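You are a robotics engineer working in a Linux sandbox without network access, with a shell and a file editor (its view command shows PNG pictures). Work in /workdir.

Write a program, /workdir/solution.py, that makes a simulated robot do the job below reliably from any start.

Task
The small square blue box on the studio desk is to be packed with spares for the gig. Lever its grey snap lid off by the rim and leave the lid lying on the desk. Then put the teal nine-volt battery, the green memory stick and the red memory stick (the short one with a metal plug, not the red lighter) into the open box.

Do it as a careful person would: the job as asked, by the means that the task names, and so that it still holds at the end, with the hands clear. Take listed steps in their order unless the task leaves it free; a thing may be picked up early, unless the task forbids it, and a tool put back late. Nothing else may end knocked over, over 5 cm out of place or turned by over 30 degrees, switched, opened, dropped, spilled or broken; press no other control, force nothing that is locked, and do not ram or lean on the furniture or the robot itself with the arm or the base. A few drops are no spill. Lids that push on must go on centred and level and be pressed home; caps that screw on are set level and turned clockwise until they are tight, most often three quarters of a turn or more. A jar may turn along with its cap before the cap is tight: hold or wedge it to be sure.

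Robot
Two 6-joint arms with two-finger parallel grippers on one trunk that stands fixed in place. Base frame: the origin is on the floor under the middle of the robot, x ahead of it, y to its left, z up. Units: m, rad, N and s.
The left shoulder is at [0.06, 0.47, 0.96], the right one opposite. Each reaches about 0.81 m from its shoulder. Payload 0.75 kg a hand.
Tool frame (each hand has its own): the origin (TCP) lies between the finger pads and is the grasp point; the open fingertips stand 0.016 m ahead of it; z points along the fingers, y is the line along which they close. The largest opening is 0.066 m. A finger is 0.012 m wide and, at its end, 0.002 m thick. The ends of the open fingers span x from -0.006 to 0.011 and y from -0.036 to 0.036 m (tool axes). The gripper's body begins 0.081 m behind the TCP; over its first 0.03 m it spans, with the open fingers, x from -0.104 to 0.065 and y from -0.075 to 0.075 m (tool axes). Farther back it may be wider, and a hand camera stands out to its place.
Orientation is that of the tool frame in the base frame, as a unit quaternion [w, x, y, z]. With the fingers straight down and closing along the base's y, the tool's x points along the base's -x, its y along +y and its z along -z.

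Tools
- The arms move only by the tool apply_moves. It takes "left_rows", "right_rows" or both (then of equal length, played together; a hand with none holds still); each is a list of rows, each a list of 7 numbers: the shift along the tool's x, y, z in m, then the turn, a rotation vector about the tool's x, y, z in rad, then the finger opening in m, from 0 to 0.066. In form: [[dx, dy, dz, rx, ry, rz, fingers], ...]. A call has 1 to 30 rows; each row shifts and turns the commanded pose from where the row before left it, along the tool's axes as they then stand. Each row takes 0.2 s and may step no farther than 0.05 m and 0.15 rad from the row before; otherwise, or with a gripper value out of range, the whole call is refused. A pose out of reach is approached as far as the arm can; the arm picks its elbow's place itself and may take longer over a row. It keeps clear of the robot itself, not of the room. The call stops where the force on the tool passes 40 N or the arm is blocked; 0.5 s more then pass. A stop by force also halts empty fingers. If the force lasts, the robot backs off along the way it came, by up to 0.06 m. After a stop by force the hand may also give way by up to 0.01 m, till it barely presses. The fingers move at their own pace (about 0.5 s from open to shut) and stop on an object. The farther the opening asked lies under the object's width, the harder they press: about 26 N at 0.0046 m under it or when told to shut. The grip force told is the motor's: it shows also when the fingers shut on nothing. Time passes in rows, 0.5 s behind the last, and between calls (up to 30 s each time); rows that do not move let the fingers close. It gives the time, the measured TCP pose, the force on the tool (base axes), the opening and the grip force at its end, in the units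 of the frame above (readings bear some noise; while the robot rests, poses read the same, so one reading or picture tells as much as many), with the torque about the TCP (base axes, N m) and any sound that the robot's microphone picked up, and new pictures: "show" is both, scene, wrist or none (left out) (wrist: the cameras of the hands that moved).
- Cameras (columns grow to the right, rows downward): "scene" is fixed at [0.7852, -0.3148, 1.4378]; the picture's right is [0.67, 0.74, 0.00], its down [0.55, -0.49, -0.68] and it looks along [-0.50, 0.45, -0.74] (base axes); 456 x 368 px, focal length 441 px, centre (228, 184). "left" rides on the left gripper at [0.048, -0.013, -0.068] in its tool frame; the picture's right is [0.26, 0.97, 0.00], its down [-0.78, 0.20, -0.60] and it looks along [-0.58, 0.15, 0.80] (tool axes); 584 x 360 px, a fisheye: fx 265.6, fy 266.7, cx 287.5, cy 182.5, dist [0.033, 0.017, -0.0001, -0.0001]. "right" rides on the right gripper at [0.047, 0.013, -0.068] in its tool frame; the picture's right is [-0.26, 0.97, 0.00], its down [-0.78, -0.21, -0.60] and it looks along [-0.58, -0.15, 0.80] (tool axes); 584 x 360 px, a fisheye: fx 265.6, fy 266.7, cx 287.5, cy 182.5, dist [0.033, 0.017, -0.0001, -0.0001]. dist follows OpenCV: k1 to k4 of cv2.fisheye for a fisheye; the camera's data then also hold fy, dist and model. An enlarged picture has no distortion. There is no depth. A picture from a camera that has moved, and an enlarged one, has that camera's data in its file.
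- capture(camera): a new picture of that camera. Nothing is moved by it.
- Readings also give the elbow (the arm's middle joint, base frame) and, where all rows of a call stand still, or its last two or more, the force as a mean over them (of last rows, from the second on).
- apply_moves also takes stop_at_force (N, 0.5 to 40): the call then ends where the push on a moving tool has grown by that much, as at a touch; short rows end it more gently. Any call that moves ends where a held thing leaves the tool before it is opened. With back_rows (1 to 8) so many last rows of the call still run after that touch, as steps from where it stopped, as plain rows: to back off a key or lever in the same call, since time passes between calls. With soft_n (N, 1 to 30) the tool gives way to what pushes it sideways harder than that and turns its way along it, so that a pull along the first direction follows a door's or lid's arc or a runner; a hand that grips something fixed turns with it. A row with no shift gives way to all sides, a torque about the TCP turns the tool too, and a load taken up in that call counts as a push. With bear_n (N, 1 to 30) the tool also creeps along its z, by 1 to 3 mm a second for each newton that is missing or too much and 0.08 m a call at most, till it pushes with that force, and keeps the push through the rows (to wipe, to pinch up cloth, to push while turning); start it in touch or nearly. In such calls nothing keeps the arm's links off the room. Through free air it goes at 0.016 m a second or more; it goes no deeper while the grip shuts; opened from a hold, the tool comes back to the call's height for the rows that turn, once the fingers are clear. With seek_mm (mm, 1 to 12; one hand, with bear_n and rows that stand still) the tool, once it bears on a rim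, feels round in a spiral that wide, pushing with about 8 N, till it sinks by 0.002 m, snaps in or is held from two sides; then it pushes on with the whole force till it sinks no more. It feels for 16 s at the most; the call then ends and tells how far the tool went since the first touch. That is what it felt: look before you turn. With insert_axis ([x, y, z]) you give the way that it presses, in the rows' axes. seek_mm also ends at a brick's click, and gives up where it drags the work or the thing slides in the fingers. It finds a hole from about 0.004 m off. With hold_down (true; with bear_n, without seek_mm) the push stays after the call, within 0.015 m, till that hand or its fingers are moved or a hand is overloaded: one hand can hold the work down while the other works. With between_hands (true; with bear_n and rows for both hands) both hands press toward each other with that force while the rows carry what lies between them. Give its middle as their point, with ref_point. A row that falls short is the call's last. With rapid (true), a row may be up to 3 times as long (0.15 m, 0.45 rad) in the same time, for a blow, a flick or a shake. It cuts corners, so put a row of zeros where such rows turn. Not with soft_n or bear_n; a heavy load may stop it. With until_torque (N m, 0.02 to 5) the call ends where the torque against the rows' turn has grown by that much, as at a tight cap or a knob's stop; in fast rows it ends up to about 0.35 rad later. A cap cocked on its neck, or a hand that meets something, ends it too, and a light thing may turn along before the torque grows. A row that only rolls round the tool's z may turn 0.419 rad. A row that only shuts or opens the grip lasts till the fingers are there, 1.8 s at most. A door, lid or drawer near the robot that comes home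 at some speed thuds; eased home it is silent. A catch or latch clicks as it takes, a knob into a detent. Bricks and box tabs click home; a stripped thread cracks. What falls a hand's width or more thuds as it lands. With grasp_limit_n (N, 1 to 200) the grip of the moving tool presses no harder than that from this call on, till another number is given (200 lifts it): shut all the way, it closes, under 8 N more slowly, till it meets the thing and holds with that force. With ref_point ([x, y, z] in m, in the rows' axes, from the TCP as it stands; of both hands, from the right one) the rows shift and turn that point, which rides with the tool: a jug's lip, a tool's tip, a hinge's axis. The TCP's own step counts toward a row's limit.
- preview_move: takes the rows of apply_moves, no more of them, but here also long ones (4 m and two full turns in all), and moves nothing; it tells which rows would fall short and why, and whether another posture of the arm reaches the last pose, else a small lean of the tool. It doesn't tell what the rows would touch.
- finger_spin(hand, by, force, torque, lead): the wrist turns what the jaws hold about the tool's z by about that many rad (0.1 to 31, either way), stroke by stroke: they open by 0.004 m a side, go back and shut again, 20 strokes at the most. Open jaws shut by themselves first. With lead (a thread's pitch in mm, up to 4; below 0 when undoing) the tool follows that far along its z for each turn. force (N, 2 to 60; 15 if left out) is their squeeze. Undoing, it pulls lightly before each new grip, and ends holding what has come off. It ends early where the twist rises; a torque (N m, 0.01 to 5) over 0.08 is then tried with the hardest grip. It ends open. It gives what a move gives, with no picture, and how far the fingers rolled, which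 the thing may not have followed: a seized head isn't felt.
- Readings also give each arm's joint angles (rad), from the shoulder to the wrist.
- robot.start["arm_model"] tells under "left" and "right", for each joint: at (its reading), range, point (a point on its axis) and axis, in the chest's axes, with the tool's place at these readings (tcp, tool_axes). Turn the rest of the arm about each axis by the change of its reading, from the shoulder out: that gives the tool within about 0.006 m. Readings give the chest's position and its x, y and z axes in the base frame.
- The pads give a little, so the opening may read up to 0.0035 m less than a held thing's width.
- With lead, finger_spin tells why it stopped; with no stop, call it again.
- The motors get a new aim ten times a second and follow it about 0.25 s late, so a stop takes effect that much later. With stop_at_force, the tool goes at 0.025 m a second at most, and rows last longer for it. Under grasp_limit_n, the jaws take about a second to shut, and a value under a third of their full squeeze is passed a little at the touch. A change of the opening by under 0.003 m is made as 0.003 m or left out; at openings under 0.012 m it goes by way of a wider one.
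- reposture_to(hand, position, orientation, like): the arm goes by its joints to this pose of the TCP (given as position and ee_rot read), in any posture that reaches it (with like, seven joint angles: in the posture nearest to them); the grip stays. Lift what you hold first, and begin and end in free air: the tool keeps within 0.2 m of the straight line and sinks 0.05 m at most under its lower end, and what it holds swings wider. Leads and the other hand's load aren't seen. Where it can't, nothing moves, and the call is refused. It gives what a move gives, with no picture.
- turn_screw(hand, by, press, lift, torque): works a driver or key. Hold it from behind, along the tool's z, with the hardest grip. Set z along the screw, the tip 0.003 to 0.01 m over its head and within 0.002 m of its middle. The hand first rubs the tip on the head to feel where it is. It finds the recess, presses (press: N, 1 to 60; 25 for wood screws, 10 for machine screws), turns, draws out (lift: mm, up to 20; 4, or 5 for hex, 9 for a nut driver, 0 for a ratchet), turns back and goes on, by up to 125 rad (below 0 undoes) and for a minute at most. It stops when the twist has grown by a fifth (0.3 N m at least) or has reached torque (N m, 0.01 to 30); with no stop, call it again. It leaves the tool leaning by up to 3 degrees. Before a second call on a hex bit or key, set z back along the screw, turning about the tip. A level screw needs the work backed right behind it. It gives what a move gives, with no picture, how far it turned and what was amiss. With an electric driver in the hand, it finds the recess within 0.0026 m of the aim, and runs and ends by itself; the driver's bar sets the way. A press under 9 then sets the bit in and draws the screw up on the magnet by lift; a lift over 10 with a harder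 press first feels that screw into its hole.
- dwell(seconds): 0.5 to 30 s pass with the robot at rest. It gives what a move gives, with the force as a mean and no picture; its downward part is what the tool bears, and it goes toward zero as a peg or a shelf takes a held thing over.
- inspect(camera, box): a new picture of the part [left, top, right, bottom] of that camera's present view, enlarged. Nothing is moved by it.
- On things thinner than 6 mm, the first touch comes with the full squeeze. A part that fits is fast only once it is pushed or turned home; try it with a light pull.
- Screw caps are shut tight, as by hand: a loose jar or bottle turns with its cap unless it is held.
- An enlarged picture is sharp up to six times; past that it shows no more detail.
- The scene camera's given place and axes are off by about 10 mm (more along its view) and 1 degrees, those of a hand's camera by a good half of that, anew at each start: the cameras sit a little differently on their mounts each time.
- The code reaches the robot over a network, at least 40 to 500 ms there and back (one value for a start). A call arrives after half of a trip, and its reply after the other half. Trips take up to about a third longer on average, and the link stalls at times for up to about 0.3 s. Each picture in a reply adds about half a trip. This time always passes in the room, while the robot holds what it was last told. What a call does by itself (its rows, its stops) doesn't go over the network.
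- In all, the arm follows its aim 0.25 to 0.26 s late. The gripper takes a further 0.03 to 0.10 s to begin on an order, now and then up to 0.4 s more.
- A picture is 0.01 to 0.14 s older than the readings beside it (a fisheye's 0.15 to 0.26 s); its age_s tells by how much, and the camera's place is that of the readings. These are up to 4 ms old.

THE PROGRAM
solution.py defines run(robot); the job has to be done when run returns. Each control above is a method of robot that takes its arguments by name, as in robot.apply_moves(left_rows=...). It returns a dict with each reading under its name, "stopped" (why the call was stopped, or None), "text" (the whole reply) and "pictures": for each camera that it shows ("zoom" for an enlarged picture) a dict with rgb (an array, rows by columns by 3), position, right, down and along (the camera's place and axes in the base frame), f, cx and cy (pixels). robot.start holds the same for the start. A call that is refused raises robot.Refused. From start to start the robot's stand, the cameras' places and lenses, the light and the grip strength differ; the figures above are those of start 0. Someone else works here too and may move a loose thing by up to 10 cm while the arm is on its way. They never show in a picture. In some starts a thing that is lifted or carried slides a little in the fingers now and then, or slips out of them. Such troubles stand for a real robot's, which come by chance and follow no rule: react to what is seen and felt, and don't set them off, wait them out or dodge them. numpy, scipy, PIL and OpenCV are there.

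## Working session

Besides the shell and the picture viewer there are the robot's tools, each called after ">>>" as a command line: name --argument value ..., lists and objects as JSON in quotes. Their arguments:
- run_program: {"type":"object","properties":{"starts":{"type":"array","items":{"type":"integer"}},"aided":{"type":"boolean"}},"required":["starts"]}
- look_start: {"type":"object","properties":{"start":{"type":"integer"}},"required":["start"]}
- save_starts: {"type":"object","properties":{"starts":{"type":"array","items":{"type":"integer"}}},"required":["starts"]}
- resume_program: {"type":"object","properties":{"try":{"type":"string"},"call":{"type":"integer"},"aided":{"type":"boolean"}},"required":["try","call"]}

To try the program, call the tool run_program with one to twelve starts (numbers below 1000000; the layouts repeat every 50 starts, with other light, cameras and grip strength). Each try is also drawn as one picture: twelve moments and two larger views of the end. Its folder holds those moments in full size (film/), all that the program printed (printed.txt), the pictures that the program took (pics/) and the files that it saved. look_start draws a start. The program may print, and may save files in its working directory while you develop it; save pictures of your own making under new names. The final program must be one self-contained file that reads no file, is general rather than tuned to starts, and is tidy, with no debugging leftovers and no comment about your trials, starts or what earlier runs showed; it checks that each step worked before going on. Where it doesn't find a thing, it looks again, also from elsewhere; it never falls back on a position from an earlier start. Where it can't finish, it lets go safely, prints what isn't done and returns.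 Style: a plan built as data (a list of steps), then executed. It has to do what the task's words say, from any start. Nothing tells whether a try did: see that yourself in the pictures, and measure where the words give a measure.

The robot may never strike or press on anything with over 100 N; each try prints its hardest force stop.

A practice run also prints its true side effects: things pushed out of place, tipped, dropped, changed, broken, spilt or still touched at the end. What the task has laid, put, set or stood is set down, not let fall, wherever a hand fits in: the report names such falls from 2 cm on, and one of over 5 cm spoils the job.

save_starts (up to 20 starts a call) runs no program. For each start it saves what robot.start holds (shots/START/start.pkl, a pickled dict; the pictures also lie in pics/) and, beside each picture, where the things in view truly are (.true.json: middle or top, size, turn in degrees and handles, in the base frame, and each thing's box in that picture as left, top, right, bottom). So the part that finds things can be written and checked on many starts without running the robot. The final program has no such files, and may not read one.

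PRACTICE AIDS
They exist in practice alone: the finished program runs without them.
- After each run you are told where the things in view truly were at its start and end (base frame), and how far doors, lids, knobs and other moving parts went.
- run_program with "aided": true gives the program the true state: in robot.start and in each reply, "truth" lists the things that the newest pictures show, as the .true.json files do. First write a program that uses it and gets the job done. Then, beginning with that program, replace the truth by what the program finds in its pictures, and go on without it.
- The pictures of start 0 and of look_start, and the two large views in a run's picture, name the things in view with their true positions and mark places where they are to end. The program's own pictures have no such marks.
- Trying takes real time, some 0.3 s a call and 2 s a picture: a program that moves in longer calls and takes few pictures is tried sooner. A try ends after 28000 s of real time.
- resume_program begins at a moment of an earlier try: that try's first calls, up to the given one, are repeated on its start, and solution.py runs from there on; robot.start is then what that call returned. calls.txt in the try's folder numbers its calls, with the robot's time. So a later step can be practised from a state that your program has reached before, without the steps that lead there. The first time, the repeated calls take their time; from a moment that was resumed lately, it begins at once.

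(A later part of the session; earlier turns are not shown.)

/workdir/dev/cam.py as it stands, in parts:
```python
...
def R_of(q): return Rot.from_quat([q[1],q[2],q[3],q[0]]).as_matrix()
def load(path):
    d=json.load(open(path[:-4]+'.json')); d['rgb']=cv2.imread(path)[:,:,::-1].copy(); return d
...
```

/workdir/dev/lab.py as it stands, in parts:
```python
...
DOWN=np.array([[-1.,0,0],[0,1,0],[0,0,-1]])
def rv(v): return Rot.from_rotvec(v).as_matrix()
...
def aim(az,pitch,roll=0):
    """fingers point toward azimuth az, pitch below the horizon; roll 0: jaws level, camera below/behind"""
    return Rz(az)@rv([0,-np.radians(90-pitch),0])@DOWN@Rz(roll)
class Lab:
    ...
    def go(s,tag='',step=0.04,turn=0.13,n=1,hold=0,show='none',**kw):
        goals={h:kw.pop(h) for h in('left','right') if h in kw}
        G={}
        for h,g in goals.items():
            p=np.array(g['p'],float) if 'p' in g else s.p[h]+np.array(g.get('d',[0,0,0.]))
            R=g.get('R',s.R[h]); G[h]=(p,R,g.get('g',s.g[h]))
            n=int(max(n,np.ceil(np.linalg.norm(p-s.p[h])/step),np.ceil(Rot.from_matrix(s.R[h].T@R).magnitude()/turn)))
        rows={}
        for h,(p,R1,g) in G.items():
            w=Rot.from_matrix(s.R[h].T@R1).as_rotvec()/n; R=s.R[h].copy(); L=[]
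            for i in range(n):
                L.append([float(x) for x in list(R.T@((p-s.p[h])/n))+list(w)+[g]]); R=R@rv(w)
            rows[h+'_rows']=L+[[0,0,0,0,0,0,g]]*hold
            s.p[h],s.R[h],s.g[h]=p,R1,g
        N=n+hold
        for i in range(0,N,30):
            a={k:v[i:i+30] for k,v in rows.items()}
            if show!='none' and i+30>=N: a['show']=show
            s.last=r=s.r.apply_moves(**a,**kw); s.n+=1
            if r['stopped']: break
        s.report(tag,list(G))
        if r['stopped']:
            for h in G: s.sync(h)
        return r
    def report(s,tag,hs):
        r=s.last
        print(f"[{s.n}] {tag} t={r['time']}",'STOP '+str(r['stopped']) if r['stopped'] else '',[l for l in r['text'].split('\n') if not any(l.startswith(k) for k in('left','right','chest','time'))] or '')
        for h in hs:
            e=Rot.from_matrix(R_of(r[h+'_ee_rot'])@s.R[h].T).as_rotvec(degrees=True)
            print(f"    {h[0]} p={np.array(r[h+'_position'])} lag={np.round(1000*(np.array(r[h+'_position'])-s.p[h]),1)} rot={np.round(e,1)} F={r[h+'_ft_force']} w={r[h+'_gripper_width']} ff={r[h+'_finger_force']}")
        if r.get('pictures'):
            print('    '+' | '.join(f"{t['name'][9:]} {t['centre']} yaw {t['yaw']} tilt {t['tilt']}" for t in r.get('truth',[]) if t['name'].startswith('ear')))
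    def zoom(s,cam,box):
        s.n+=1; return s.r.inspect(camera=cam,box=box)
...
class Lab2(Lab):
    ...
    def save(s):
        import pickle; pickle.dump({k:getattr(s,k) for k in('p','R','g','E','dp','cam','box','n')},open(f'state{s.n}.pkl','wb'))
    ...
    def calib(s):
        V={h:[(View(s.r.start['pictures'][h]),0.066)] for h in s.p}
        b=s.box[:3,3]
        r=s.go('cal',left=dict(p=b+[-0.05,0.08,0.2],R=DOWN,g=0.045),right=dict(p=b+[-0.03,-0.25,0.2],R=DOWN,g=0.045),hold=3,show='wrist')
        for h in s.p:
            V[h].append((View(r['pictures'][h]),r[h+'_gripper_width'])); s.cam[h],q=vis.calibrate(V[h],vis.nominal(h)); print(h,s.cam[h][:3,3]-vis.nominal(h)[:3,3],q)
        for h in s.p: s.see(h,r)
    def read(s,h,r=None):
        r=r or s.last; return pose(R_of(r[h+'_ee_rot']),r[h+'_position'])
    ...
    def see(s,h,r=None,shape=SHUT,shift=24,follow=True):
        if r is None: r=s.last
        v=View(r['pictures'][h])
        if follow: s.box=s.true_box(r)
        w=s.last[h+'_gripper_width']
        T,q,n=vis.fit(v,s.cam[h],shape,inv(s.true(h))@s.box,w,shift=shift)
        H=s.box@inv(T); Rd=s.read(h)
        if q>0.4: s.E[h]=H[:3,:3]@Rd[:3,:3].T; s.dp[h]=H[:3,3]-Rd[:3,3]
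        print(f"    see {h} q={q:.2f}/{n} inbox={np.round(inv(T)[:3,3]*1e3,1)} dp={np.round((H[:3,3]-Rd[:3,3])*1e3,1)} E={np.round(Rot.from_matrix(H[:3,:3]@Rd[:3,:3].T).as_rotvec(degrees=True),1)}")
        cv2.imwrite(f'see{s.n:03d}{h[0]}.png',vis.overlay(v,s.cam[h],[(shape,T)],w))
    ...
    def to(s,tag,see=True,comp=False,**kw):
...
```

>>> run_program --starts '[0]' --aided true

```text
start 0: the program ran to its end; ended at 21 s after 9 calls; force stops 0; side effects: none; picture: runs/008_start0/film.png
truly, at the start (base frame, m): ear plug box middle [0.49, 0.08, 0.771], turned -90.0 degrees; nine volt battery middle [0.53, -0.14, 0.792], turned -90.0 degrees; memory stick middle [0.476, -0.08, 0.787], turned -90.0 degrees; memory stick middle [0.566, -0.07, 0.787], turned -90.0 degrees; ear plug box lid middle [0.49, 0.08, 0.803], turned -90.0 degrees; laptop lid middle [0.526, -0.191, 0.78], turned to -0.0 degrees (shut 0.0, open 103.0); laptop middle [0.533, -0.191, 0.761], turned -86.0 degrees; white adapter lead middle [0.565, 0.027, 0.759]; usb plug middle [0.566, 0.02, 0.754], turned 80.0 degrees; jack plug middle [0.622, 0.006, 0.754], turned 13.0 degrees; video adapter middle [0.62, 0.115, 0.755], turned 76.0 degrees; usb plug middle [0.674, -0.019, 0.754], turned 38.0 degrees; loose usb cable middle [0.66, 0.131, 0.755]; kick fader middle [0.464, -0.498, 0.815], slid to -0.0 (shut 0.0, open 0.08)
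truly, at the end (base frame, m): ear plug box middle [0.516, 0.053, 0.771], turned -89.0 degrees; nine volt battery middle [0.53, -0.14, 0.792], turned -90.0 degrees; memory stick middle [0.476, -0.08, 0.787], turned -90.0 degrees; memory stick middle [0.566, -0.07, 0.787], turned -90.0 degrees; ear plug box lid middle [0.516, 0.053, 0.803], turned -89.0 degrees; white adapter lead middle [0.566, 0.027, 0.759]; usb plug middle [0.566, 0.02, 0.754], turned 80.0 degrees; video adapter middle [0.62, 0.115, 0.755], turned 76.0 degrees; laptop lid middle [0.526, -0.191, 0.78], turned to -0.0 degrees (shut 0.0, open 103.0); jack plug middle [0.622, 0.006, 0.754], turned 13.0 degrees; loose usb cable middle [0.66, 0.131, 0.755]; laptop middle [0.533, -0.191, 0.761], turned -86.0 degrees; usb plug middle [0.674, -0.019, 0.754], turned 38.0 degrees; usb plug middle [0.677, 0.265, 0.754], turned -62.0 degrees; loose audio cable middle [0.752, 0.108, 0.763]; loose usb cable middle [0.753, 0.081, 0.758]
truly, parts that move: laptop lid turns from 0 (shut) to 103 (open) degrees: -0 at the start, -0 to -0 on the way, -0 at the end; kick fader slides from 0 (shut) to 80 (open) mm: -0 at the start, -0 to -0 on the way, -0 at the end
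[1] cal t=2.0  
    l p=[0.4368 0.1603 0.9527] lag=[-3.2  0.3  2.7] rot=[-0.1  0.3  0. ] F=[-17.1, 11.9, -3.7] w=0.045 ff=0.1
    r p=[ 0.4568 -0.1693  0.9545] lag=[-3.2  0.7  4.5] rot=[ 0.1 -0.3 -0.1] F=[-17.2, -11.9, -3.9] w=0.045 ff=0.0
    box [0.49, 0.08, 0.771] yaw -90.0 tilt 0 | box lid [0.49, 0.08, 0.803] yaw -90.0 tilt 0
left [ 0.     -0.004  -0.0035] 0.8770491803278688
right [ 0.0066  0.0071 -0.0094] 0.9180327868852459
    see left q=0.82/100 inbox=[-54.5  76.5 202.1] dp=[-1.3 -3.8 -0.6] E=[-0.3 -2.5 -2.1]
    see right q=0.86/155 inbox=[ -34.5 -248.7  210.8] dp=[-1.3  0.6  6.3] E=[2.7 2.  0.8]
[2] over t=5.4  
    l p=[0.4683 0.108  0.8786] lag=[-0.1  1.4  2. ] rot=[-0.2  0.3  0.2] F=[-13.3, 12.4, 0.6] w=0.066 ff=0.1
    box [0.49, 0.08, 0.771] yaw -90.0 tilt 0 | box lid [0.49, 0.08, 0.803] yaw -90.0 tilt 0
    see left q=0.86/138 inbox=[-24.9  23.5 128.5] dp=[-3.2 -4.5 -0.1] E=[-0.2 -2.7 -2.1]
[3] over t=7.2  
    l p=[0.4716 0.105  0.8486] lag=[ 1.2 -2.3  7.5] rot=[-0.7 -0.6  0.2] F=[5.7, -4.9, 5.0] w=0.066 ff=0.0
    box [0.49, 0.08, 0.771] yaw -90.0 tilt 0 | box lid [0.49, 0.08, 0.803] yaw -90.0 tilt 0
    see left q=0.83/128 inbox=[-21.8  20.6  98.3] dp=[-3.4 -4.4 -0.3] E=[-0.6 -2.6 -2.3]
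[4] down t=9.3  
    l p=[0.471  0.1061 0.8126] lag=[ 1.7 -3.5  7.8] rot=[-0.7 -0.2 -0.1] F=[3.8, -2.6, 4.4] w=0.066 ff=0.1
    box [0.49, 0.08, 0.771] yaw -90.0 tilt 0 | box lid [0.49, 0.08, 0.803] yaw -90.0 tilt 0
    see left q=0.75/103 inbox=[-22.6  21.   61.6] dp=[-3.6 -5.1 -1. ] E=[-0.9 -2.5 -2.5]
[5] down t=10.7  
    l p=[0.4701 0.1084 0.8095] lag=[ 1.  -3.   4.4] rot=[-0.5 -0.1 -0.3] F=[8.3, -6.5, 3.5] w=0.066 ff=0.0
    box [0.49, 0.08, 0.771] yaw -90.0 tilt 0 | box lid [0.49, 0.08, 0.803] yaw -90.0 tilt 0
    see left q=0.77/110 inbox=[-23.4  23.4  58.6] dp=[-3.5 -5.  -0.9] E=[-0.8 -2.7 -2.7]
[6] close t=15.6  
    l p=[0.4692 0.1095 0.8067] lag=[ 0.1 -1.9  1.6] rot=[-0.4 -0.   0. ] F=[3.4, -3.0, 2.4] w=0.0 ff=7.3
    box [0.516, 0.053, 0.771] yaw -89.0 tilt 0 | box lid [0.516, 0.053, 0.803] yaw -89.0 tilt 0
[7] lift t=18.0  
    l p=[0.4639 0.1138 0.8112] lag=[ -5.2   2.4 -18.9] rot=[ 1.1  1.9 -0.1] F=[-3.6, 3.1, -8.8] w=0.0 ff=6.8
    box [0.516, 0.053, 0.771] yaw -89.0 tilt 0 | box lid [0.516, 0.053, 0.803] yaw -89.0 tilt 0
[9] lower t=20.7  
    l p=[0.4709 0.1082 0.8104] lag=[ 1.8 -3.2  5.3] rot=[-0.5 -0.1  0. ] F=[6.8, -6.6, 3.9] w=0.0 ff=6.8
    box [0.516, 0.053, 0.771] yaw -89.0 tilt 0 | box lid [0.516, 0.053, 0.803] yaw -89.0 tilt 0
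```

```bash
cd /workdir; python3 - <<'E'
import re
s=open('dev/lab.py').read()
s=s.replace("        s.report(tag,list(G))\n","        s.report(tag,list(G))\n        import pickle; pickle.dump(dict(tag=tag,n=s.n,p=dict(s.p),R=dict(s.R),r={k:v for k,v in r.items() if k!='pictures'}),open('log.pkl','ab'))\n")
open('dev/lab.py','w').write(s)
E
cat > solution.py <<'E'
import sys; sys.path.insert(0,'/workdir/dev')
from lab import *
def run(robot):
    L=Lab(robot)
    pl=np.array([0.49,0.2,0.93]); pr=np.array([0.45,-0.12,0.93])
    Rl=DOWN; Rr=aim(45,40)
    L.go('a',left=dict(p=pl,R=Rl),right=dict(p=pr,R=Rr),hold=2)
    for ax in range(3):
        for d in(4,4,4,8,8,-4,-4,-4,-8,-8,-8,-8,4,4,8):
            v=np.eye(3)[ax]*d/1000
            L.go('s',left=dict(d=v),right=dict(d=v),hold=2)
    for ax in range(3):
        for d in(2,2,4,-2,-2,-4,-4,4):
            Q=rv(np.eye(3)[ax]*np.radians(d))
            L.go('r',left=dict(R=Q@L.R['left']),right=dict(R=Q@L.R['right']),hold=2)
E
```

```text
(no output)
```

>>> run_program --starts '[0]'

```text
start 0: the program ran to its end; ended at 90 s after 70 calls; force stops 0; side effects: none; picture: runs/009_start0/film.png
truly, at the start (base frame, m): ear plug box middle [0.49, 0.08, 0.771], turned -90.0 degrees; nine volt battery middle [0.53, -0.14, 0.792], turned -90.0 degrees; memory stick middle [0.476, -0.08, 0.787], turned -90.0 degrees; memory stick middle [0.566, -0.07, 0.787], turned -90.0 degrees; ear plug box lid middle [0.49, 0.08, 0.803], turned -90.0 degrees; laptop lid middle [0.526, -0.191, 0.78], turned to -0.0 degrees (shut 0.0, open 103.0); laptop middle [0.533, -0.191, 0.761], turned -86.0 degrees; white adapter lead middle [0.565, 0.027, 0.759]; usb plug middle [0.566, 0.02, 0.754], turned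 80.0 degrees; jack plug middle [0.622, 0.006, 0.754], turned 13.0 degrees; video adapter middle [0.62, 0.115, 0.755], turned 76.0 degrees; usb plug middle [0.674, -0.019, 0.754], turned 38.0 degrees; loose usb cable middle [0.66, 0.131, 0.755]; kick fader middle [0.464, -0.498, 0.815], slid to -0.0 (shut 0.0, open 0.08)
truly, at the end (base frame, m): ear plug box middle [0.49, 0.08, 0.771], turned -90.0 degrees; nine volt battery middle [0.53, -0.14, 0.792], turned -90.0 degrees; memory stick middle [0.476, -0.08, 0.787], turned -90.0 degrees; memory stick middle [0.566, -0.07, 0.787], turned -90.0 degrees; ear plug box lid middle [0.49, 0.08, 0.803], turned -90.0 degrees; laptop lid middle [0.526, -0.191, 0.78], turned to -0.0 degrees (shut 0.0, open 103.0); laptop middle [0.533, -0.191, 0.761], turned -86.0 degrees; video adapter middle [0.62, 0.115, 0.755], turned 76.0 degrees; white adapter lead middle [0.565, 0.027, 0.759]; loose usb cable middle [0.66, 0.131, 0.755]; usb plug middle [0.566, 0.02, 0.754], turned 80.0 degrees; usb plug middle [0.677, 0.265, 0.754], turned -62.0 degrees; jack plug middle [0.622, 0.006, 0.754], turned 13.0 degrees; usb plug middle [0.674, -0.019, 0.754], turned 38.0 degrees; loose audio cable middle [0.752, 0.108, 0.763]; loose usb cable middle [0.753, 0.081, 0.758]
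truly, parts that move: laptop lid turns from 0 (shut) to 103 (open) degrees: -0 at the start, -0 to -0 on the way, -0 at the end; kick fader slides from 0 (shut) to 80 (open) mm: -0 at the start, -0 to -0 on the way, -0 at the end
2.8, -13.8, 2.0] w=0.066 ff=0.1
    r p=[ 0.4481 -0.12    0.9271] lag=[-1.9  0.  -2.9] rot=[-3.7  2.  -1.3] F=[9.5, 8.4, 0.0] w=0.066 ff=0.1
[61] r t=78.7  
    l p=[0.4906 0.2007 0.918 ] lag=[  0.6   0.7 -12. ] rot=[0.2 1.8 0.1] F=[20.7, -11.4, 0.5] w=0.066 ff=0.0
    r p=[ 0.4487 -0.12    0.9262] lag=[-1.3  0.  -3.8] rot=[-3.9  2.  -1.2] F=[8.0, 7.4, -1.7] w=0.066 ff=0.1
[62] r t=80.0  
    l p=[0.487  0.199  0.9318] lag=[-3.  -1.   1.8] rot=[-0.7  0.1 -0.5] F=[-20.1, 11.7, -4.8] w=0.066 ff=0.0
    r p=[ 0.4453 -0.1207  0.9241] lag=[-4.7 -0.7 -5.9] rot=[-4.1  2.1 -1.2] F=[-4.5, -4.3, -7.1] w=0.066 ff=0.0
[63] r t=81.3  
    l p=[0.4883 0.1999 0.9311] lag=[-1.7 -0.1  1.1] rot=[-0.5 -0.  -0.3] F=[-19.2, 12.6, -4.5] w=0.066 ff=0.0
    r p=[ 0.4451 -0.1202  0.9246] lag=[-4.9 -0.2 -5.4] rot=[-4.1  2.1 -1. ] F=[-5.3, -3.2, -5.9] w=0.066 ff=0.1
[64] r t=82.5  
    l p=[0.4888 0.1995 0.9313] lag=[-1.2 -0.5  1.3] rot=[-0.5  0.1 -0.4] F=[-13.5, 7.8, -2.2] w=0.066 ff=0.1
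    r p=[ 0.4449 -0.1206  0.925 ] lag=[-5.1 -0.6 -5. ] rot=[-4.1  2.1 -0.8] F=[-5.6, -2.8, -3.9] w=0.066 ff=0.1
[65] r t=83.8  
    l p=[0.4886 0.1993 0.9315] lag=[-1.4 -0.7  1.5] rot=[-0.5  0.1 -0.2] F=[-15.2, 9.2, -4.0] w=0.066 ff=0.1
    r p=[ 0.4445 -0.1209  0.9269] lag=[-5.5 -0.9 -3.1] rot=[-3.8  1.7 -1.1] F=[-7.1, -3.0, -1.4] w=0.066 ff=0.1
[66] r t=85.1  
    l p=[0.4888 0.1998 0.9317] lag=[-1.2 -0.2  1.7] rot=[-0.3  0.1  0.2] F=[-14.3, 8.3, -2.7] w=0.066 ff=0.1
    r p=[ 0.446  -0.1203  0.9277] lag=[-4.  -0.3 -2.3] rot=[-3.6  2.  -0.8] F=[2.5, 0.2, -2.0] w=0.066 ff=0.0
[67] r t=86.3  
    l p=[0.4887 0.1996 0.9318] lag=[-1.3 -0.4  1.8] rot=[-0.4  0.2  0.2] F=[-15.7, 9.4, -3.6] w=0.066 ff=0.1
    r p=[ 0.447  -0.1205  0.9275] lag=[-3.  -0.5 -2.5] rot=[-3.6  2.1 -0.9] F=[6.1, 4.1, -0.3] w=0.066 ff=0.1
[68] r t=87.6  
    l p=[0.4885 0.1993 0.932 ] lag=[-1.5 -0.7  2. ] rot=[-0.5  0.2 -0. ] F=[-16.3, 9.7, -2.5] w=0.066 ff=0.0
    r p=[ 0.4482 -0.1202  0.9279] lag=[-1.8 -0.2 -2.1] rot=[-3.8  1.7 -1.3] F=[9.3, 6.7, 0.2] w=0.066 ff=0.0
[69] r t=88.9  
    l p=[0.4888 0.1996 0.9321] lag=[-1.2 -0.4  2.1] rot=[-0.3  0.1  0.1] F=[-14.0, 8.5, -3.1] w=0.066 ff=0.1
    r p=[ 0.4489 -0.1203  0.9289] lag=[-1.1 -0.3 -1.1] rot=[-3.6  1.6 -1.4] F=[7.5, 6.4, -0.8] w=0.066 ff=0.1
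[70] r t=90.2  
    l p=[0.4889 0.1995 0.9322] lag=[-1.1 -0.5  2.2] rot=[-0.3  0.1 -0.3] F=[-14.3, 8.8, -1.3] w=0.066 ff=0.0
    r p=[ 0.4462 -0.119   0.9277] lag=[-3.8  1.  -2.3] rot=[-3.8  1.8 -1. ] F=[5.4, 5.7, -1.5] w=0.066 ff=0.0
```

```bash
cd /workdir; cat > dev/kin.py <<'E'
import numpy as np,pickle
from scipy.spatial.transform import Rotation as Rot
J6=[0,1,3,4,5,6]
class Kin:
    def __init__(s,start,h):
        m=start['arm_model'][h]; c=np.array(start['chest position'])
        s.at=np.array(m['at'])[J6]; s.pt=np.array(m['point'])[J6]+c; s.ax=np.array(m['axis'])[J6]; s.ax/=np.linalg.norm(s.ax,axis=1)[:,None]
        s.range=np.array(m['range'])[J6]; s.p=np.array(m['tcp'])+c; u,_,v=np.linalg.svd(np.array(m['tool_axes']).T); s.R=u@v
    def fk(s,q):
        R=np.eye(3);t=np.zeros(3);A=[];P=[]
        for i in range(6):
            A.append(R@s.ax[i]);P.append(R@s.pt[i]+t)
            Q=Rot.from_rotvec(s.ax[i]*(q[i]-s.at[i])).as_matrix(); t=t+R@(s.pt[i]-Q@s.pt[i]); R=R@Q
        p=R@s.p+t; A=np.array(A);P=np.array(P)
        return p,R@s.R,np.vstack([np.cross(A,p-P).T,A.T])
    def ik(s,p,R,q):
        q=q.copy()
        for _ in range(60):
            a,B,J=s.fk(q); e=np.r_[p-a,Rot.from_matrix(R@B.T).as_rotvec()]
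            if abs(e).max()<1e-6: break
            d=np.linalg.solve(J.T@J+1e-6*np.eye(6),J.T@e); q+=d/max(1,abs(d).max()/.3)
        return q,abs(e).max()
def logs(f):
    o=[];f=open(f,'rb')
    while True:
        try:o.append(pickle.load(f))
        except EOFError: return o
E
python3 - <<'E'
import sys; sys.path.insert(0,'dev')
from kin import *
from cam import R_of
np.set_printoptions(precision=2,suppress=True,linewidth=200)
st=pickle.load(open('shots/0/start.pkl','rb')); L=logs('runs/009_start0/log.pkl')
for h in('left','right'):
    K=Kin(st,h); DQ=[];TAU=[]
    for i,l in enumerate(L):
        r=l['r']; q=np.array(r[h+'_joint angles'])[J6]; p,R,J=K.fk(q)
        e=np.r_[np.array(r[h+'_position'])-l['p'][h],Rot.from_matrix(R_of(r[h+'_ee_rot'])@l['R'][h].T).as_rotvec()]
        dq=np.linalg.solve(J,e); tau=J.T@np.r_[r[h+'_ft_force'],r[h+'_moment']]; DQ.append(dq);TAU.append(tau)
        if h=='left' and i<46 or h=='right' and 30<i<46: print(i,(l['p'][h]-L[0]['p'][h])*1e3,'lag',e[:3]*1e3,'dq',dq*1e3,'tau',tau)
    DQ=np.array(DQ);TAU=np.array(TAU); print('fk err',(p-r[h+'_position'])*1e3,q)
    for j in range(6):
        a=np.polyfit(DQ[:,j],TAU[:,j],1); print(h,j,a,'res',np.std(TAU[:,j]-np.polyval(a,DQ[:,j])).round(2),'dq range',DQ[:,j].min().round(4),DQ[:,j].max().round(4),'tau',TAU[:,j].min().round(2),TAU[:,j].max().round(2))
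E
```

```text
0 [0. 0. 0.] lag [-4.   1.4  1.2] dq [ 0.43 -9.4  12.12  3.66  6.82 -0.17] tau [0.62 2.59 6.81 0.19 4.69 0.03]
1 [4. 0. 0.] lag [-3.2 -0.5  1.2] dq [ 0.92 -8.89 11.29  8.37 -0.47 -2.43] tau [0.6  1.94 5.36 0.14 3.75 0.01]
2 [8. 0. 0.] lag [-3.2  0.2  1.2] dq [  0.14 -11.81  16.36   7.3   -4.29  -3.01] tau [ 0.35  2.99  7.05 -0.    4.41 -0.  ]
3 [12.  0.  0.] lag [-1.9 -0.8  1.9] dq [ 0.85 -7.17  6.12  6.23 -0.34 -2.02] tau [-0.05  3.41  7.25 -0.14  4.49  0.01]
4 [20.  0.  0.] lag [-2.2 -0.2  1.6] dq [-0.26 -8.13  8.95  7.25 -0.44 -3.13] tau [0.62 3.1  7.12 0.12 4.68 0.02]
5 [28.  0.  0.] lag [-2.3 -0.9  1.8] dq [ 0.95 -7.25  6.88  7.23  0.79 -1.72] tau [ 0.04  2.99  6.83 -0.07  4.7   0.02]
6 [24.  0.  0.] lag [ 1.9 -0.9  1.5] dq [ -2.69   7.61 -18.49   6.22   9.6   -5.19] tau [ 0.1  -3.08 -4.2  -0.06 -2.11 -0.02]
7 [20.  0.  0.] lag [ 2.1  1.  -6.3] dq [ -6.72  21.13 -16.2    8.09   8.91  -7.64] tau [-0.24 -1.83 -5.45 -0.15 -3.9  -0.05]
8 [16.  0.  0.] lag [  1.    0.9 -13.9] dq [ -5.93  33.65 -12.38   9.11   5.9   -7.24] tau [-0.38 -1.78 -7.1  -0.2  -5.36 -0.05]
9 [8. 0. 0.] lag [  1.1   1.2 -13.7] dq [-6.27 31.52 -8.61  8.23  2.51 -9.65] tau [-0.07 -2.31 -7.31 -0.09 -5.1  -0.01]
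10 [0. 0. 0.] lag [  0.7   0.4 -13. ] dq [-3.68 30.58 -8.67  5.88  2.74 -4.77] tau [-0.85 -1.45 -6.6  -0.38 -4.74 -0.01]
11 [-8.  0.  0.] lag [  0.9   0.6 -12.3] dq [-4.35 30.06 -9.47  6.05  4.02 -5.56] tau [-0.16 -1.51 -6.61 -0.1  -4.65 -0.04]
12 [-16.   0.   0.] lag [  1.3   1.2 -12.7] dq [-5.9  30.54 -8.28  6.15  2.35 -9.28] tau [-0.66 -1.69 -6.89 -0.31 -4.64 -0.06]
13 [-12.   0.   0.] lag [ -2.3   0.8 -11. ] dq [-1.57 16.57  9.68  6.9  -4.45 -5.14] tau [ 0.31  3.83  4.73  0.02  1.84 -0.02]
14 [-8.  0.  0.] lag [-3.  -0.7 -5.2] dq [ 1.4   4.81  9.63  7.7  -2.64 -2.17] tau [0.7  3.22 5.66 0.23 2.94 0.05]
15 [0. 0. 0.] lag [-2.3 -0.8  1.4] dq [ 0.91 -6.65  6.68  7.31  0.17 -2.33] tau [0.56 2.56 6.85 0.16 4.35 0.02]
16 [0. 4. 0.] lag [-0.7 -2.1  1.3] dq [ 1.41  1.32 -6.61  7.31  5.54 -1.79] tau [ 0.16 -1.86 -2.17  0.03 -0.79 -0.01]
17 [0. 8. 0.] lag [-0.4 -2.2 -2. ] dq [ 0.46  7.36 -5.76  9.43  2.13 -3.22] tau [ 0.29 -1.98 -3.92  0.1  -2.2   0.03]
18 [ 0. 12.  0.] lag [-0.5 -1.7 -5.6] dq [ 0.15 16.33 -8.8   8.34  6.21 -3.42] tau [ 0.51 -1.31 -5.11  0.18 -3.45  0.03]
19 [ 0. 20.  0.] lag [ -0.6  -1.6 -12.3] dq [ 0.24 30.27 -9.43  7.98  4.68 -3.45] tau [ 0.04 -1.23 -6.48  0.03 -4.59  0.02]
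20 [ 0. 28.  0.] lag [ -0.4  -0.9 -11.6] dq [-1.01 28.98 -9.26  7.54  5.93 -4.66] tau [ 0.39 -1.31 -6.61  0.14 -4.6   0.02]
21 [ 0. 24.  0.] lag [ -0.4   3.  -11.3] dq [ -8.14  19.69   5.48   8.17  -2.17 -11.98] tau [-0.56  2.98  2.86 -0.3   0.67 -0.02]
22 [ 0. 20.  0.] lag [-0.9  2.7 -9.1] dq [ -7.06  13.25   8.81   8.17  -3.61 -10.88] tau [-0.05  3.61  4.79 -0.14  1.98 -0.05]
23 [ 0. 16.  0.] lag [-0.8  1.7 -4.5] dq [-5.63  5.98  5.27  8.87 -0.09 -7.43] tau [ 0.21  2.96  5.39 -0.02  2.81 -0.04]
24 [0. 8. 0.] lag [-1.1  1.9  1.6] dq [-5.67 -8.9   9.76  9.08 -1.47 -9.33] tau [ 0.05  2.65  6.76 -0.07  4.19 -0.04]
25 [0. 0. 0.] lag [-1.7  1.4  1.1] dq [-3.42 -8.98 11.68  7.32 -2.43 -4.7 ] tau [-0.29  2.59  6.67 -0.15  4.18 -0.01]
26 [ 0. -8.  0.] lag [-0.9  2.   1.6] dq [-5.17 -8.16  8.69  7.31 -0.34 -6.33] tau [-0.28  2.72  6.71 -0.19  4.24 -0.03]
27 [  0. -16.   0.] lag [-1.   0.9  1. ] dq [-3.19 -5.96  7.02  7.29 -0.98 -4.26] tau [-0.35  2.96  7.09 -0.21  4.54 -0.03]
28 [  0. -12.   0.] lag [-1.  -3.   0.8] dq [ 3.13  2.88 -7.66  7.28  4.81  0.11] tau [ 0.16 -1.58 -2.4   0.08 -1.14  0.02]
29 [ 0. -8.  0.] lag [-0.4 -2.2 -3.4] dq [ 0.61 10.66 -6.96  8.88  2.55 -2.8 ] tau [ 0.54 -1.23 -3.24  0.22 -2.13  0.02]
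30 [0. 0. 0.] lag [ -0.6  -1.9 -11.4] dq [  0.78  28.83 -11.06   7.78   5.75  -0.62] tau [ 0.1  -1.23 -6.55  0.08 -4.82  0.02]
31 [0. 0. 4.] lag [ -1.7  -1.1 -15. ] dq [ 0.01 31.03 -2.46  9.27  1.11 -1.7 ] tau [ 0.23  1.87 -1.    0.1  -2.01  0.06]
32 [0. 0. 8.] lag [ -2.9  -0.1 -17.6] dq [ 0.1  31.13  6.51  7.98 -2.45 -1.39] tau [ 0.09  3.99  2.39 -0.03 -0.15  0.01]
33 [ 0.  0. 12.] lag [ -2.6  -0.1 -17.6] dq [-0.21 31.41  5.95  7.95 -2.17 -1.58] tau [ 0.02  3.93  2.62 -0.02  0.08  0.02]
34 [ 0.  0. 20.] lag [ -2.3   0.4 -17.4] dq [-1.34 30.17  7.37  7.85 -2.33 -2.52] tau [0.1  4.53 3.33 0.03 0.37 0.05]
35 [ 0.  0. 28.] lag [ -1.9   0.5 -18.2] dq [-2.33 31.99  6.99  8.86 -2.07 -3.46] tau [-0.07  4.21  3.07 -0.03  0.32  0.04]
36 [ 0.  0. 24.] lag [ -1.4   0.2 -13.8] dq [-2.6  29.77 -4.18  9.49  8.56 -3.69] tau [ 0.09  1.68 -0.72  0.02 -1.31  0.03]
37 [ 0.  0. 20.] lag [  0.6  -0.9 -10.5] dq [ -2.35  26.49 -10.03   8.26   4.34  -3.36] tau [-0.14 -1.52 -6.05  0.   -4.36  0.05]
38 [ 0.  0. 16.] lag [ 0.3 -0.6 -9.7] dq [-2.13 23.24 -7.11  7.21  2.98 -3.1 ] tau [ 0.28 -2.08 -6.42  0.1  -4.37  0.01]
39 [0. 0. 8.] lag [ 0.5 -0.9 -5.8] dq [ -2.34  17.98 -11.29   8.53   6.9   -3.57] tau [-0.05 -2.13 -5.87 -0.01 -3.83 -0.02]
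40 [0. 0. 0.] lag [ 0.1 -0.7 -4.6] dq [-2.1  12.12 -5.24  8.15  2.27 -3.5 ] tau [-0.2  -2.19 -5.34 -0.06 -3.3  -0.03]
41 [ 0.  0. -8.] lag [ 0.2 -0.9 -1. ] dq [-1.95  4.71 -4.7   8.41  1.92 -3.53] tau [-0.23 -2.42 -4.38 -0.1  -2.33 -0.01]
42 [  0.   0. -16.] lag [ 1.3 -1.4  3.4] dq [ -2.35   0.33 -12.07   8.67   6.47  -4.05] tau [-0.52 -3.34 -3.95 -0.21 -1.52 -0.05]
43 [  0.   0. -12.] lag [ 0.2 -1.1 -0.7] dq [-1.87  2.79 -2.38  9.09 -1.22 -3.73] tau [ 0.08  0.4   1.05 -0.03  0.48 -0.03]
44 [ 0.  0. -8.] lag [-1.6 -0.1 -4.5] dq [-1.75  6.85  3.6   9.27  0.39 -3.62] tau [0.03 2.68 4.74 0.02 2.5  0.04]
45 [0. 0. 0.] lag [-2.2  0.4 -8.1] dq [-1.87 11.9   7.18  9.01 -1.04 -3.56] tau [-0.49  3.06  3.76 -0.23  1.48 -0.01]
fk err [-0.41 -0.33  0.08] [0.56 0.56 1.17 0.01 1.41 0.55]
left 0 [100.52   0.22] res 0.3 dq range -0.0081 0.0034 tau -0.87 1.15
left 1 [-64.19   1.44] res 2.11 dq range -0.0125 0.0343 tau -3.34 4.53
left 2 [558.11   0.89] res 2.11 dq range -0.0189 0.0164 tau -7.31 7.25
left 3 [-0.96 -0.01] res 0.13 dq range 0.0029 0.0144 tau -0.38 0.23
left 4 [-563.43    1.12] res 2.72 dq range -0.0074 0.0119 tau -5.36 4.81
left 5 [5.76 0.02] res 0.02 dq range -0.012 0.006 tau -0.06 0.06
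31 [0. 0. 4.] lag [-4.4 -1.9 -2.3] dq [   9.14   -5.91   -0.8  -237.02   29.52  264.56] tau [ 1.05  0.92  2.93 -0.09  1.08 -0.08]
32 [0. 0. 8.] lag [-4.  -1.4 -5.5] dq [  10.11    2.3    -1.95 -215.63   25.81  243.76] tau [0.28 2.44 2.68 0.03 0.77 0.07]
33 [ 0.  0. 12.] lag [ -4.9  -2.  -10.1] dq [   8.48    9.32    0.62 -158.93   28.25  186.35] tau [-0.14  3.51  3.41  0.    0.98  0.07]
34 [ 0.  0. 20.] lag [ -4.7  -1.1 -12.9] dq [   9.57   17.23   -3.91 -134.     32.36  160.98] tau [0.59 4.37 2.4  0.06 0.61 0.07]
35 [ 0.  0. 28.] lag [ -4.4  -0.8 -13.7] dq [  10.75   19.62   -5.1  -126.93   32.68  154.18] tau [ 0.2   5.16  4.   -0.02  1.18  0.04]
36 [ 0.  0. 24.] lag [-3.6 -0.3 -8.3] dq [   9.41   11.87  -11.75 -127.33   41.64  156.17] tau [ 0.41  1.61 -0.72 -0.04 -0.13 -0.07]
37 [ 0.  0. 20.] lag [-2.8  0.4 -2.6] dq [   9.41    3.13  -14.79 -139.23   41.39  168.79] tau [-0.43  0.44 -1.29 -0.06 -0.36 -0.05]
38 [ 0.  0. 16.] lag [-2.2  1.   1.9] dq [   9.2    -3.78  -16.67 -149.12   39.83  179.62] tau [-0.18 -1.58 -3.67  0.   -1.23 -0.05]
39 [0. 0. 8.] lag [-1.4  1.8  9.5] dq [   9.97  -16.22  -19.25 -196.03   37.32  226.56] tau [-0.53 -3.07 -3.16 -0.04 -0.94 -0.07]
40 [0. 0. 0.] lag [-2.   2.   9.3] dq [  11.62  -17.4   -18.67 -279.83   37.72  309.37] tau [-0.15 -3.02 -2.77 -0.02 -0.73 -0.06]
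41 [ 0.  0. -8.] lag [-1.4  1.8  9.9] dq [   9.98  -18.64  -17.89 -357.25   33.53  388.14] tau [-1.3  -2.65 -2.38 -0.07 -0.74 -0.06]
42 [  0.   0. -16.] lag [-1.9  1.7 10.6] dq [   9.94  -21.79  -17.47 -514.06   33.05  543.78] tau [-1.48 -2.22 -1.87 -0.08 -0.62 -0.08]
43 [  0.   0. -12.] lag [-2.   1.4  6.1] dq [  10.38  -13.53  -11.95 -428.34   22.24  457.21] tau [-1.14 -0.44 -0.44  0.02 -0.54  0.05]
44 [ 0.  0. -8.] lag [-3.1  0.8  0.8] dq [   9.98   -5.55   -7.66 -323.33   22.38  349.44] tau [0.63 1.   0.45 0.1  0.03 0.09]
45 [0. 0. 0.] lag [ -5.4  -1.2 -10.6] dq [  11.73   11.24   -2.16 -274.73   28.02  304.71] tau [0.43 3.33 3.09 0.03 0.9  0.07]
fk err [ 0.04  0.46 -0.47] [ 0.73  0.25  1.93  0.05  0.16 -0.09]
right 0 [25.93 -0.29] res 0.8 dq range 0.0058 0.0271 tau -1.48 1.97
right 1 [103.92   0.84] res 1.16 dq range -0.0224 0.0196 tau -3.07 5.16
right 2 [89.73  1.8 ] res 2.61 dq range -0.0462 0.0042 tau -3.67 4.41
right 3 [-0.01 -0.01] res 0.06 dq range -1.1938 -0.0544 tau -0.21 0.1
right 4 [-4.11  0.29] res 1.06 dq range -0.0512 0.1171 tau -1.34 1.84
right 5 [-0.01 -0.  ] res 0.07 dq range 0.0588 1.1998 tau -0.12 0.09
```

```bash
cd /workdir; cat > solution.py <<'E'
import sys; sys.path.insert(0,'/workdir/dev')
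from lab import *
def run(robot):
    L=Lab2(robot); L.calib()
    u=np.array([1,1,0])/2**.5; Z=np.array([0,0,1.])
    RA=aim(45,40); RB=aim(45,108)
    a=lambda gap,z:(-u*(0.0495-0.031+0.0033+gap)+Z*z,RA,0.062)
    b=lambda gap,z:(u*(0.051-0.020+0.005+gap)+Z*z,RB,0.040)
    L.to('over',left=b(0.02,0.12),right=a(0.05,0.11))
    L.to('over',left=b(0.015,0.07),right=a(0.025,0.05),step=0.015)
    L.to('down',left=b(0.006,0.048),right=a(0.008,0.033),step=0.01,comp=True)
    L.to('down',left=b(0.001,0.047),right=a(0.001,0.033),step=0.01,comp=True,show='both')
    L.save()
    def look(tag,**kw):
        r=L.go(tag,hold=2,show='both',**kw)
        for h in('left','right'):
            if h in r['pictures']: L.see(h,r,shift=10)
    look('push',left=dict(d=-u*0.006),right=dict(d=u*0.006),step=0.003)
    look('push',left=dict(d=-u*0.006),right=dict(d=u*0.006-Z*0.01),step=0.003)
    L.save()
    for i in range(4):
        look('lift',left=dict(d=Z*0.012),right=dict(d=-Z*0.005),step=0.004)
    L.zoom('scene',[230,165,340,275])
E
```

```text
(no output)
```

>>> run_program --starts '[0]' --aided true

```text
start 0: the program ran to its end; ended at 25 s after 12 calls; force stops 1, the hardest at 40 N; side effects: pick tub is still touched; picture: runs/010_start0/film.png
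truly, at the start (base frame, m): ear plug box middle [0.49, 0.08, 0.771], turned -90.0 degrees; nine volt battery middle [0.53, -0.14, 0.792], turned -90.0 degrees; memory stick middle [0.476, -0.08, 0.787], turned -90.0 degrees; memory stick middle [0.566, -0.07, 0.787], turned -90.0 degrees; ear plug box lid middle [0.49, 0.08, 0.803], turned -90.0 degrees; laptop lid middle [0.526, -0.191, 0.78], turned to -0.0 degrees (shut 0.0, open 103.0); laptop middle [0.533, -0.191, 0.761], turned -86.0 degrees; white adapter lead middle [0.565, 0.027, 0.759]; usb plug middle [0.566, 0.02, 0.754], turned 80.0 degrees; jack plug middle [0.622, 0.006, 0.754], turned 13.0 degrees; video adapter middle [0.62, 0.115, 0.755], turned 76.0 degrees; usb plug middle [0.674, -0.019, 0.754], turned 38.0 degrees; loose usb cable middle [0.66, 0.131, 0.755]; kick fader middle [0.464, -0.498, 0.815], slid to -0.0 (shut 0.0, open 0.08)
truly, at the end (base frame, m): ear plug box middle [0.526, 0.074, 0.771], turned -98.0 degrees; nine volt battery middle [0.53, -0.14, 0.792], turned -90.0 degrees; memory stick middle [0.476, -0.08, 0.787], turned -90.0 degrees; memory stick middle [0.566, -0.07, 0.787], turned -90.0 degrees; ear plug box lid middle [0.526, 0.074, 0.803], turned -98.0 degrees; white adapter lead middle [0.565, 0.027, 0.759]; usb plug middle [0.566, 0.02, 0.754], turned 80.0 degrees; video adapter middle [0.62, 0.115, 0.755], turned 76.0 degrees; jack plug middle [0.622, 0.006, 0.754], turned 13.0 degrees; loose usb cable middle [0.66, 0.131, 0.755]; usb plug middle [0.674, -0.019, 0.754], turned 38.0 degrees; usb plug middle [0.677, 0.265, 0.754], turned -62.0 degrees; loose audio cable middle [0.752, 0.108, 0.763]; loose usb cable middle [0.753, 0.081, 0.758]; laptop lid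 middle [0.526, -0.191, 0.78], turned to -0.0 degrees (shut 0.0, open 103.0); laptop middle [0.533, -0.191, 0.761], turned -86.0 degrees
truly, parts that move: laptop lid turns from 0 (shut) to 103 (open) degrees: -0 at the start, -0 to -0 on the way, -0 at the end; kick fader slides from 0 (shut) to 80 (open) mm: -0 at the start, -0 to -0 on the way, -0 at the end
right q=0.72/81 inbox=[-25.8 -22.9  44.6] dp=[ 3.2 -8.7  1.6] E=[ 1.7  1.1 -1. ]
[8] lift t=18.6  ['stops so far: 1, the hardest at 40 N']
    l p=[0.5411 0.1193 0.8309] lag=[-0.5 26.7 46.5] rot=[-0.3 -4.3  4.6] F=[6.3, 1.6, 4.9] w=0.0403 ff=0.1
    r p=[0.4951 0.0571 0.7921] lag=[-3.2 -2.5 19.7] rot=[ 1.  -1.7  1.4] F=[-8.4, -17.5, 13.6] w=0.0629 ff=4.4
    box [0.526, 0.068, 0.771] yaw -96.0 tilt 0 | box lid [0.526, 0.068, 0.803] yaw -96.0 tilt 0
    see left q=0.57/29 inbox=[ 20.3  42.5 119.5] dp=[  9.5 -11.1  38.6] E=[ 2.2 -1.9 -1.4]
    see right q=0.75/85 inbox=[-25.3 -22.8  43.5] dp=[ 3.4 -9.1  1.4] E=[ 1.6  1.3 -0.9]
[9] lift t=20.1 STOP stopped in row 3 (right hand): the held thing left the tool; the commanded pose is now the measured one ['stops so far: 1, the hardest at 40 N', 'stopped in row 3 (right hand): the held thing left the tool; the commanded pose is now the measured one']
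    l p=[0.5364 0.1137 0.8306] lag=[-5.2 21.1 34.2] rot=[-0.6 -4.1  3.8] F=[24.1, -15.2, 2.6] w=0.04 ff=0.1
    r p=[0.492  0.0587 0.7853] lag=[-6.3 -0.9 17.9] rot=[ 0.6 -1.3  1.8] F=[-1.9, -5.1, 0.0] w=0.0617 ff=0.1
    box [0.527, 0.071, 0.771] yaw -98.0 tilt 0 | box lid [0.527, 0.071, 0.803] yaw -98.0 tilt 0
    see left q=0.58/34 inbox=[  9.1  31.8 109.5] dp=[  4.  -12.5  28.9] E=[-0.5  0.7 -0.4]
    see right q=0.73/82 inbox=[-26.8 -25.   37.7] dp=[ 4.9 -8.7  2.4] E=[ 1.9  1.5 -0.6]
[10] lift t=22.4  ['stops so far: 1, the hardest at 40 N']
    l p=[0.5353 0.1161 0.832 ] lag=[ -1.1   2.4 -10.6] rot=[ 0.6  0.7 -0. ] F=[-3.4, 1.1, -6.0] w=0.0403 ff=0.2
    r p=[0.4929 0.0587 0.7863] lag=[0.9 0.  6. ] rot=[ 0.2 -0.2 -0.2] F=[-1.5, -2.0, 2.8] w=0.0617 ff=0.1
    box [0.526, 0.074, 0.771] yaw -98.0 tilt 0 | box lid [0.526, 0.074, 0.803] yaw -98.0 tilt 0
    see left q=0.60/33 inbox=[  7.   34.  103.8] dp=[ 2.4 -9.4 21.8] E=[-0.9  0.2 -0.4]
    see right q=0.75/86 inbox=[-25.1 -27.6  37.6] dp=[ 4.3 -8.6  1.3] E=[ 1.7  1.2 -0.6]
[11] lift t=24.8  ['stops so far: 1, the hardest at 40 N']
    l p=[0.5342 0.1167 0.8386] lag=[ -2.2   3.  -16. ] rot=[0.9 1.1 0. ] F=[5.0, -3.5, -6.9] w=0.0403 ff=0.0
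    r p=[0.4938 0.0591 0.7857] lag=[ 1.8  0.4 10.4] rot=[ 0.4 -0.4 -0.3] F=[-6.8, -11.8, 9.8] w=0.0617 ff=0.2
    box [0.526, 0.074, 0.771] yaw -98.0 tilt 0 | box lid [0.526, 0.074, 0.803] yaw -98.0 tilt 0
    see left q=0.62/31 inbox=[  2.6  37.4 101.9] dp=[-0.4 -6.  13.3] E=[-1.2 -0.  -0.5]
    see right q=0.76/86 inbox=[-24.5 -27.2  37. ] dp=[ 4.2 -8.6  1.3] E=[ 1.5  1.3 -0.5]
```

```bash
cd /workdir; cat $(ls -d runs/* | tail -1)/printed.txt | head -40
```

```text
[1] cal t=2.0  
    l p=[0.437  0.1602 0.9532] lag=[-3.   0.2  3.2] rot=[-0.1  0.3  0. ] F=[-16.1, 11.0, -3.2] w=0.045 ff=0.1
    r p=[ 0.4572 -0.1692  0.9543] lag=[-2.8  0.8  4.3] rot=[ 0.1 -0.3  0. ] F=[-17.5, -12.2, -4.3] w=0.045 ff=0.0
    box [0.49, 0.08, 0.771] yaw -90.0 tilt 0 | box lid [0.49, 0.08, 0.803] yaw -90.0 tilt 0
left [ 0.     -0.004  -0.0035] 0.8688524590163934
right [ 0.0066  0.0071 -0.0094] 0.9098360655737705
    see left q=0.79/97 inbox=[-53.9  75.6 202.4] dp=[-0.9 -4.6 -0.8] E=[-0.1 -2.5 -2.2]
    see right q=0.84/156 inbox=[ -33.1 -248.1  210.6] dp=[-0.3  1.1  6.3] E=[2.6 2.  0.8]
[2] over t=5.7  
    l p=[0.5214 0.133  0.8725] lag=[-14.4   3.5 -12.7] rot=[ 1.4 -0.3 -5.5] F=[17.4, -9.7, -3.6] w=0.04 ff=0.1
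    r p=[0.4359 0.0195 0.8751] lag=[ 3.8 -1.2  9. ] rot=[ 0.9 -0.3 -0.8] F=[-0.2, 2.1, 3.9] w=0.062 ff=0.1
    box [0.49, 0.08, 0.771] yaw -90.0 tilt 0 | box lid [0.49, 0.08, 0.803] yaw -90.0 tilt 0
    see left q=0.80/39 inbox=[ 42.2  41.5 138.4] dp=[ 10.8 -11.5  15.9] E=[ 0.6 -4.  -1.8]
    see right q=0.38/70 inbox=[-60.4 -67.3 123.7] dp=[-6.3 -6.8 -1.4] E=[-1.4  3.9 -3.9]
[3] over t=8.1  
    l p=[0.5123 0.1371 0.8304] lag=[-8.3  4.3 11.9] rot=[ 0.1 -1.9 -5.3] F=[-27.8, 15.3, 1.2] w=0.04 ff=0.1
    r p=[0.4495 0.038  0.8101] lag=[-0.2 -0.4  4. ] rot=[-0.  -0.4 -0.1] F=[-7.7, -10.8, 9.7] w=0.062 ff=0.0
    box [0.498, 0.074, 0.771] yaw -92.0 tilt 0 | box lid [0.498, 0.074, 0.803] yaw -92.0 tilt 0
    see left q=0.54/22 inbox=[ 21.6  56.6 110.4] dp=[ 9.3 -7.3 30. ] E=[ 1.1 -1.9 -2.8]
    see right q=0.59/96 inbox=[-49.  -55.7  66.1] dp=[ -2.4 -18.    6. ] E=[0.2 3.2 1.2]
[4] down t=10.4 STOP stopped in row 7 (left hand): the force on the tool passed its limit at 40 N (the readings are from after the stop); the commanded pose is now the measured one ['stops so far: 1, the hardest at 40 N', 'stopped in row 7 (left hand): the force on the tool passed its limit at 40 N (the readings are from after the stop); the commanded pose is now the measured one']
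    l p=[0.541  0.1258 0.8282] lag=[ 7.7 15.  57.7] rot=[-1.4 -4.8 -4.2] F=[25.0, -13.5, 3.4] w=0.0403 ff=0.3
    r p=[0.4741 0.0513 0.7872] lag=[  3.  -13.6   1.9] rot=[-1.1  0.2 -0.9] F=[6.7, 9.8, -7.2] w=0.062 ff=0.1
    box [0.524, 0.064, 0.771] yaw -99.0 tilt 0 | box lid [0.524, 0.064, 0.803] yaw -99.0 tilt 0
    see left q=0.59/26 inbox=[ 18.6  54.4 117.2] dp=[  9.9 -11.   39. ] E=[ 1.9 -1.8 -1.1]
    see right q=0.90/101 inbox=[-39.2 -25.8  45.1] dp=[ 7.2 -6.7  7.9] E=[ 2.2  1.  -1.4]
[5] down t=12.1  ['stops so far: 1, the hardest at 40 N']
    l p=[0.5446 0.1179 0.8256] lag=[-5.5 16.8 53.2] rot=[-1.4 -4.6  3.4] F=[17.5, -8.9, 8.4] w=0.0409 ff=1.4
    r p=[0.4778 0.052  0.7916] lag=[-12.1   0.9   4.2] rot=[ 0.6 -0.9  2.5] F=[-6.3, -9.9, 2.6] w=0.062 ff=0.5
    box [0.524, 0.062, 0.771] yaw -102.0 tilt 0 | box lid [0.524, 0.062, 0.803] yaw -102.0 tilt 0
    see left q=0.60/27 inbox=[ 19.6  49.2 106.2] dp=[  8.8 -11.8  30.6] E=[ 1.3 -1.8 -1.6]
    see right q=0.84/94 inbox=[-38.1 -26.9  42.8] dp=[ 3.4 -8.4  1.2] E=[ 1.3  1.3 -1.9]
[6] push t=14.2  ['stops so far: 1, the hardest at 40 N']
    l p=[0.5457 0.1189 0.8295] lag=[-0.2 22.  57.1] rot=[-1.3 -4.9  4.1] F=[15.9, -5.2, 12.2] w=0.0403 ff=0.5
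    r p=[0.4853 0.0533 0.797 ] lag=[-8.8 -2.   9.6] rot=[ 1.1 -0.8  1.4] F=[-12.2, -19.2, 9.4] w=0.0626 ff=1.4
    box [0.522, 0.064, 0.772] yaw -101.0 tilt 1 | box lid [0.523, 0.064, 0.804] yaw -101.0 tilt 1
    see left q=0.62/26 inbox=[ 19.9  48.6 102.8] dp=[  5.1 -11.   23.3] E=[ 2.9 -0.2 -1.5]
    see right q=0.81/91 inbox=[-29.3 -26.2  47.4] dp=[ 3.  -9.4  0.4] E=[ 3.   0.7 -0.8]
[7] push t=16.4  ['stops so far: 1, the hardest at 40 N']
    l p=[0.5467 0.1228 0.8295] lag=[ 5.1 30.2 57.1] rot=[-0.7 -5.   5.2] F=[0.7, 8.6, 11.4] w=0.0397 ff=0.1
```

```bash
cd /workdir; python3 - <<'E'
s=open('dev/lab.py').read()
s=s.replace("if q>0.4: s.E[h]","if q>0.55 and n>45 and np.linalg.norm(H[:3,3]-Rd[:3,3])<0.018: s.E[h]")
open('dev/lab.py','w').write(s)
E
cat > solution.py <<'E'
import sys; sys.path.insert(0,'/workdir/dev')
from lab import *
def run(robot):
    L=Lab2(robot); L.calib()
    u=np.array([1,1,0])/2**.5; Z=np.array([0,0,1.])
    RA=aim(45,42); RB=aim(-135,52)
    a=lambda gap,z:(-u*(0.0495-0.031+0.0033+gap)+Z*z,RA,0.062)
    b=lambda gap,z:(u*(0.051-0.020+0.004+gap)+Z*z,RB,0.040)
    L.to('over',left=b(0.04,0.12),right=a(0.06,0.11))
    L.to('over',left=b(0.025,0.07),right=a(0.03,0.05),step=0.015)
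    L.to('down',left=b(0.008,0.048),right=a(0.010,0.033),step=0.01,comp=True)
    L.to('down',left=b(0.001,0.047),right=a(0.001,0.033),step=0.01,comp=True,show='both')
    L.save()
    def look(tag,**kw):
        r=L.go(tag,hold=2,show='both',**kw)
        for h in('left','right'):
            if h in r['pictures']: L.see(h,r,shift=10)
    look('push',left=dict(d=-u*0.005),right=dict(d=u*0.005),step=0.003)
    look('push',left=dict(d=-u*0.004),right=dict(d=u*0.004-Z*0.01),step=0.003)
    L.save()
    for i in range(4):
        look('lift',left=dict(d=Z*0.012),right=dict(d=-Z*0.005),step=0.004)
E
```

```text
(no output)
```

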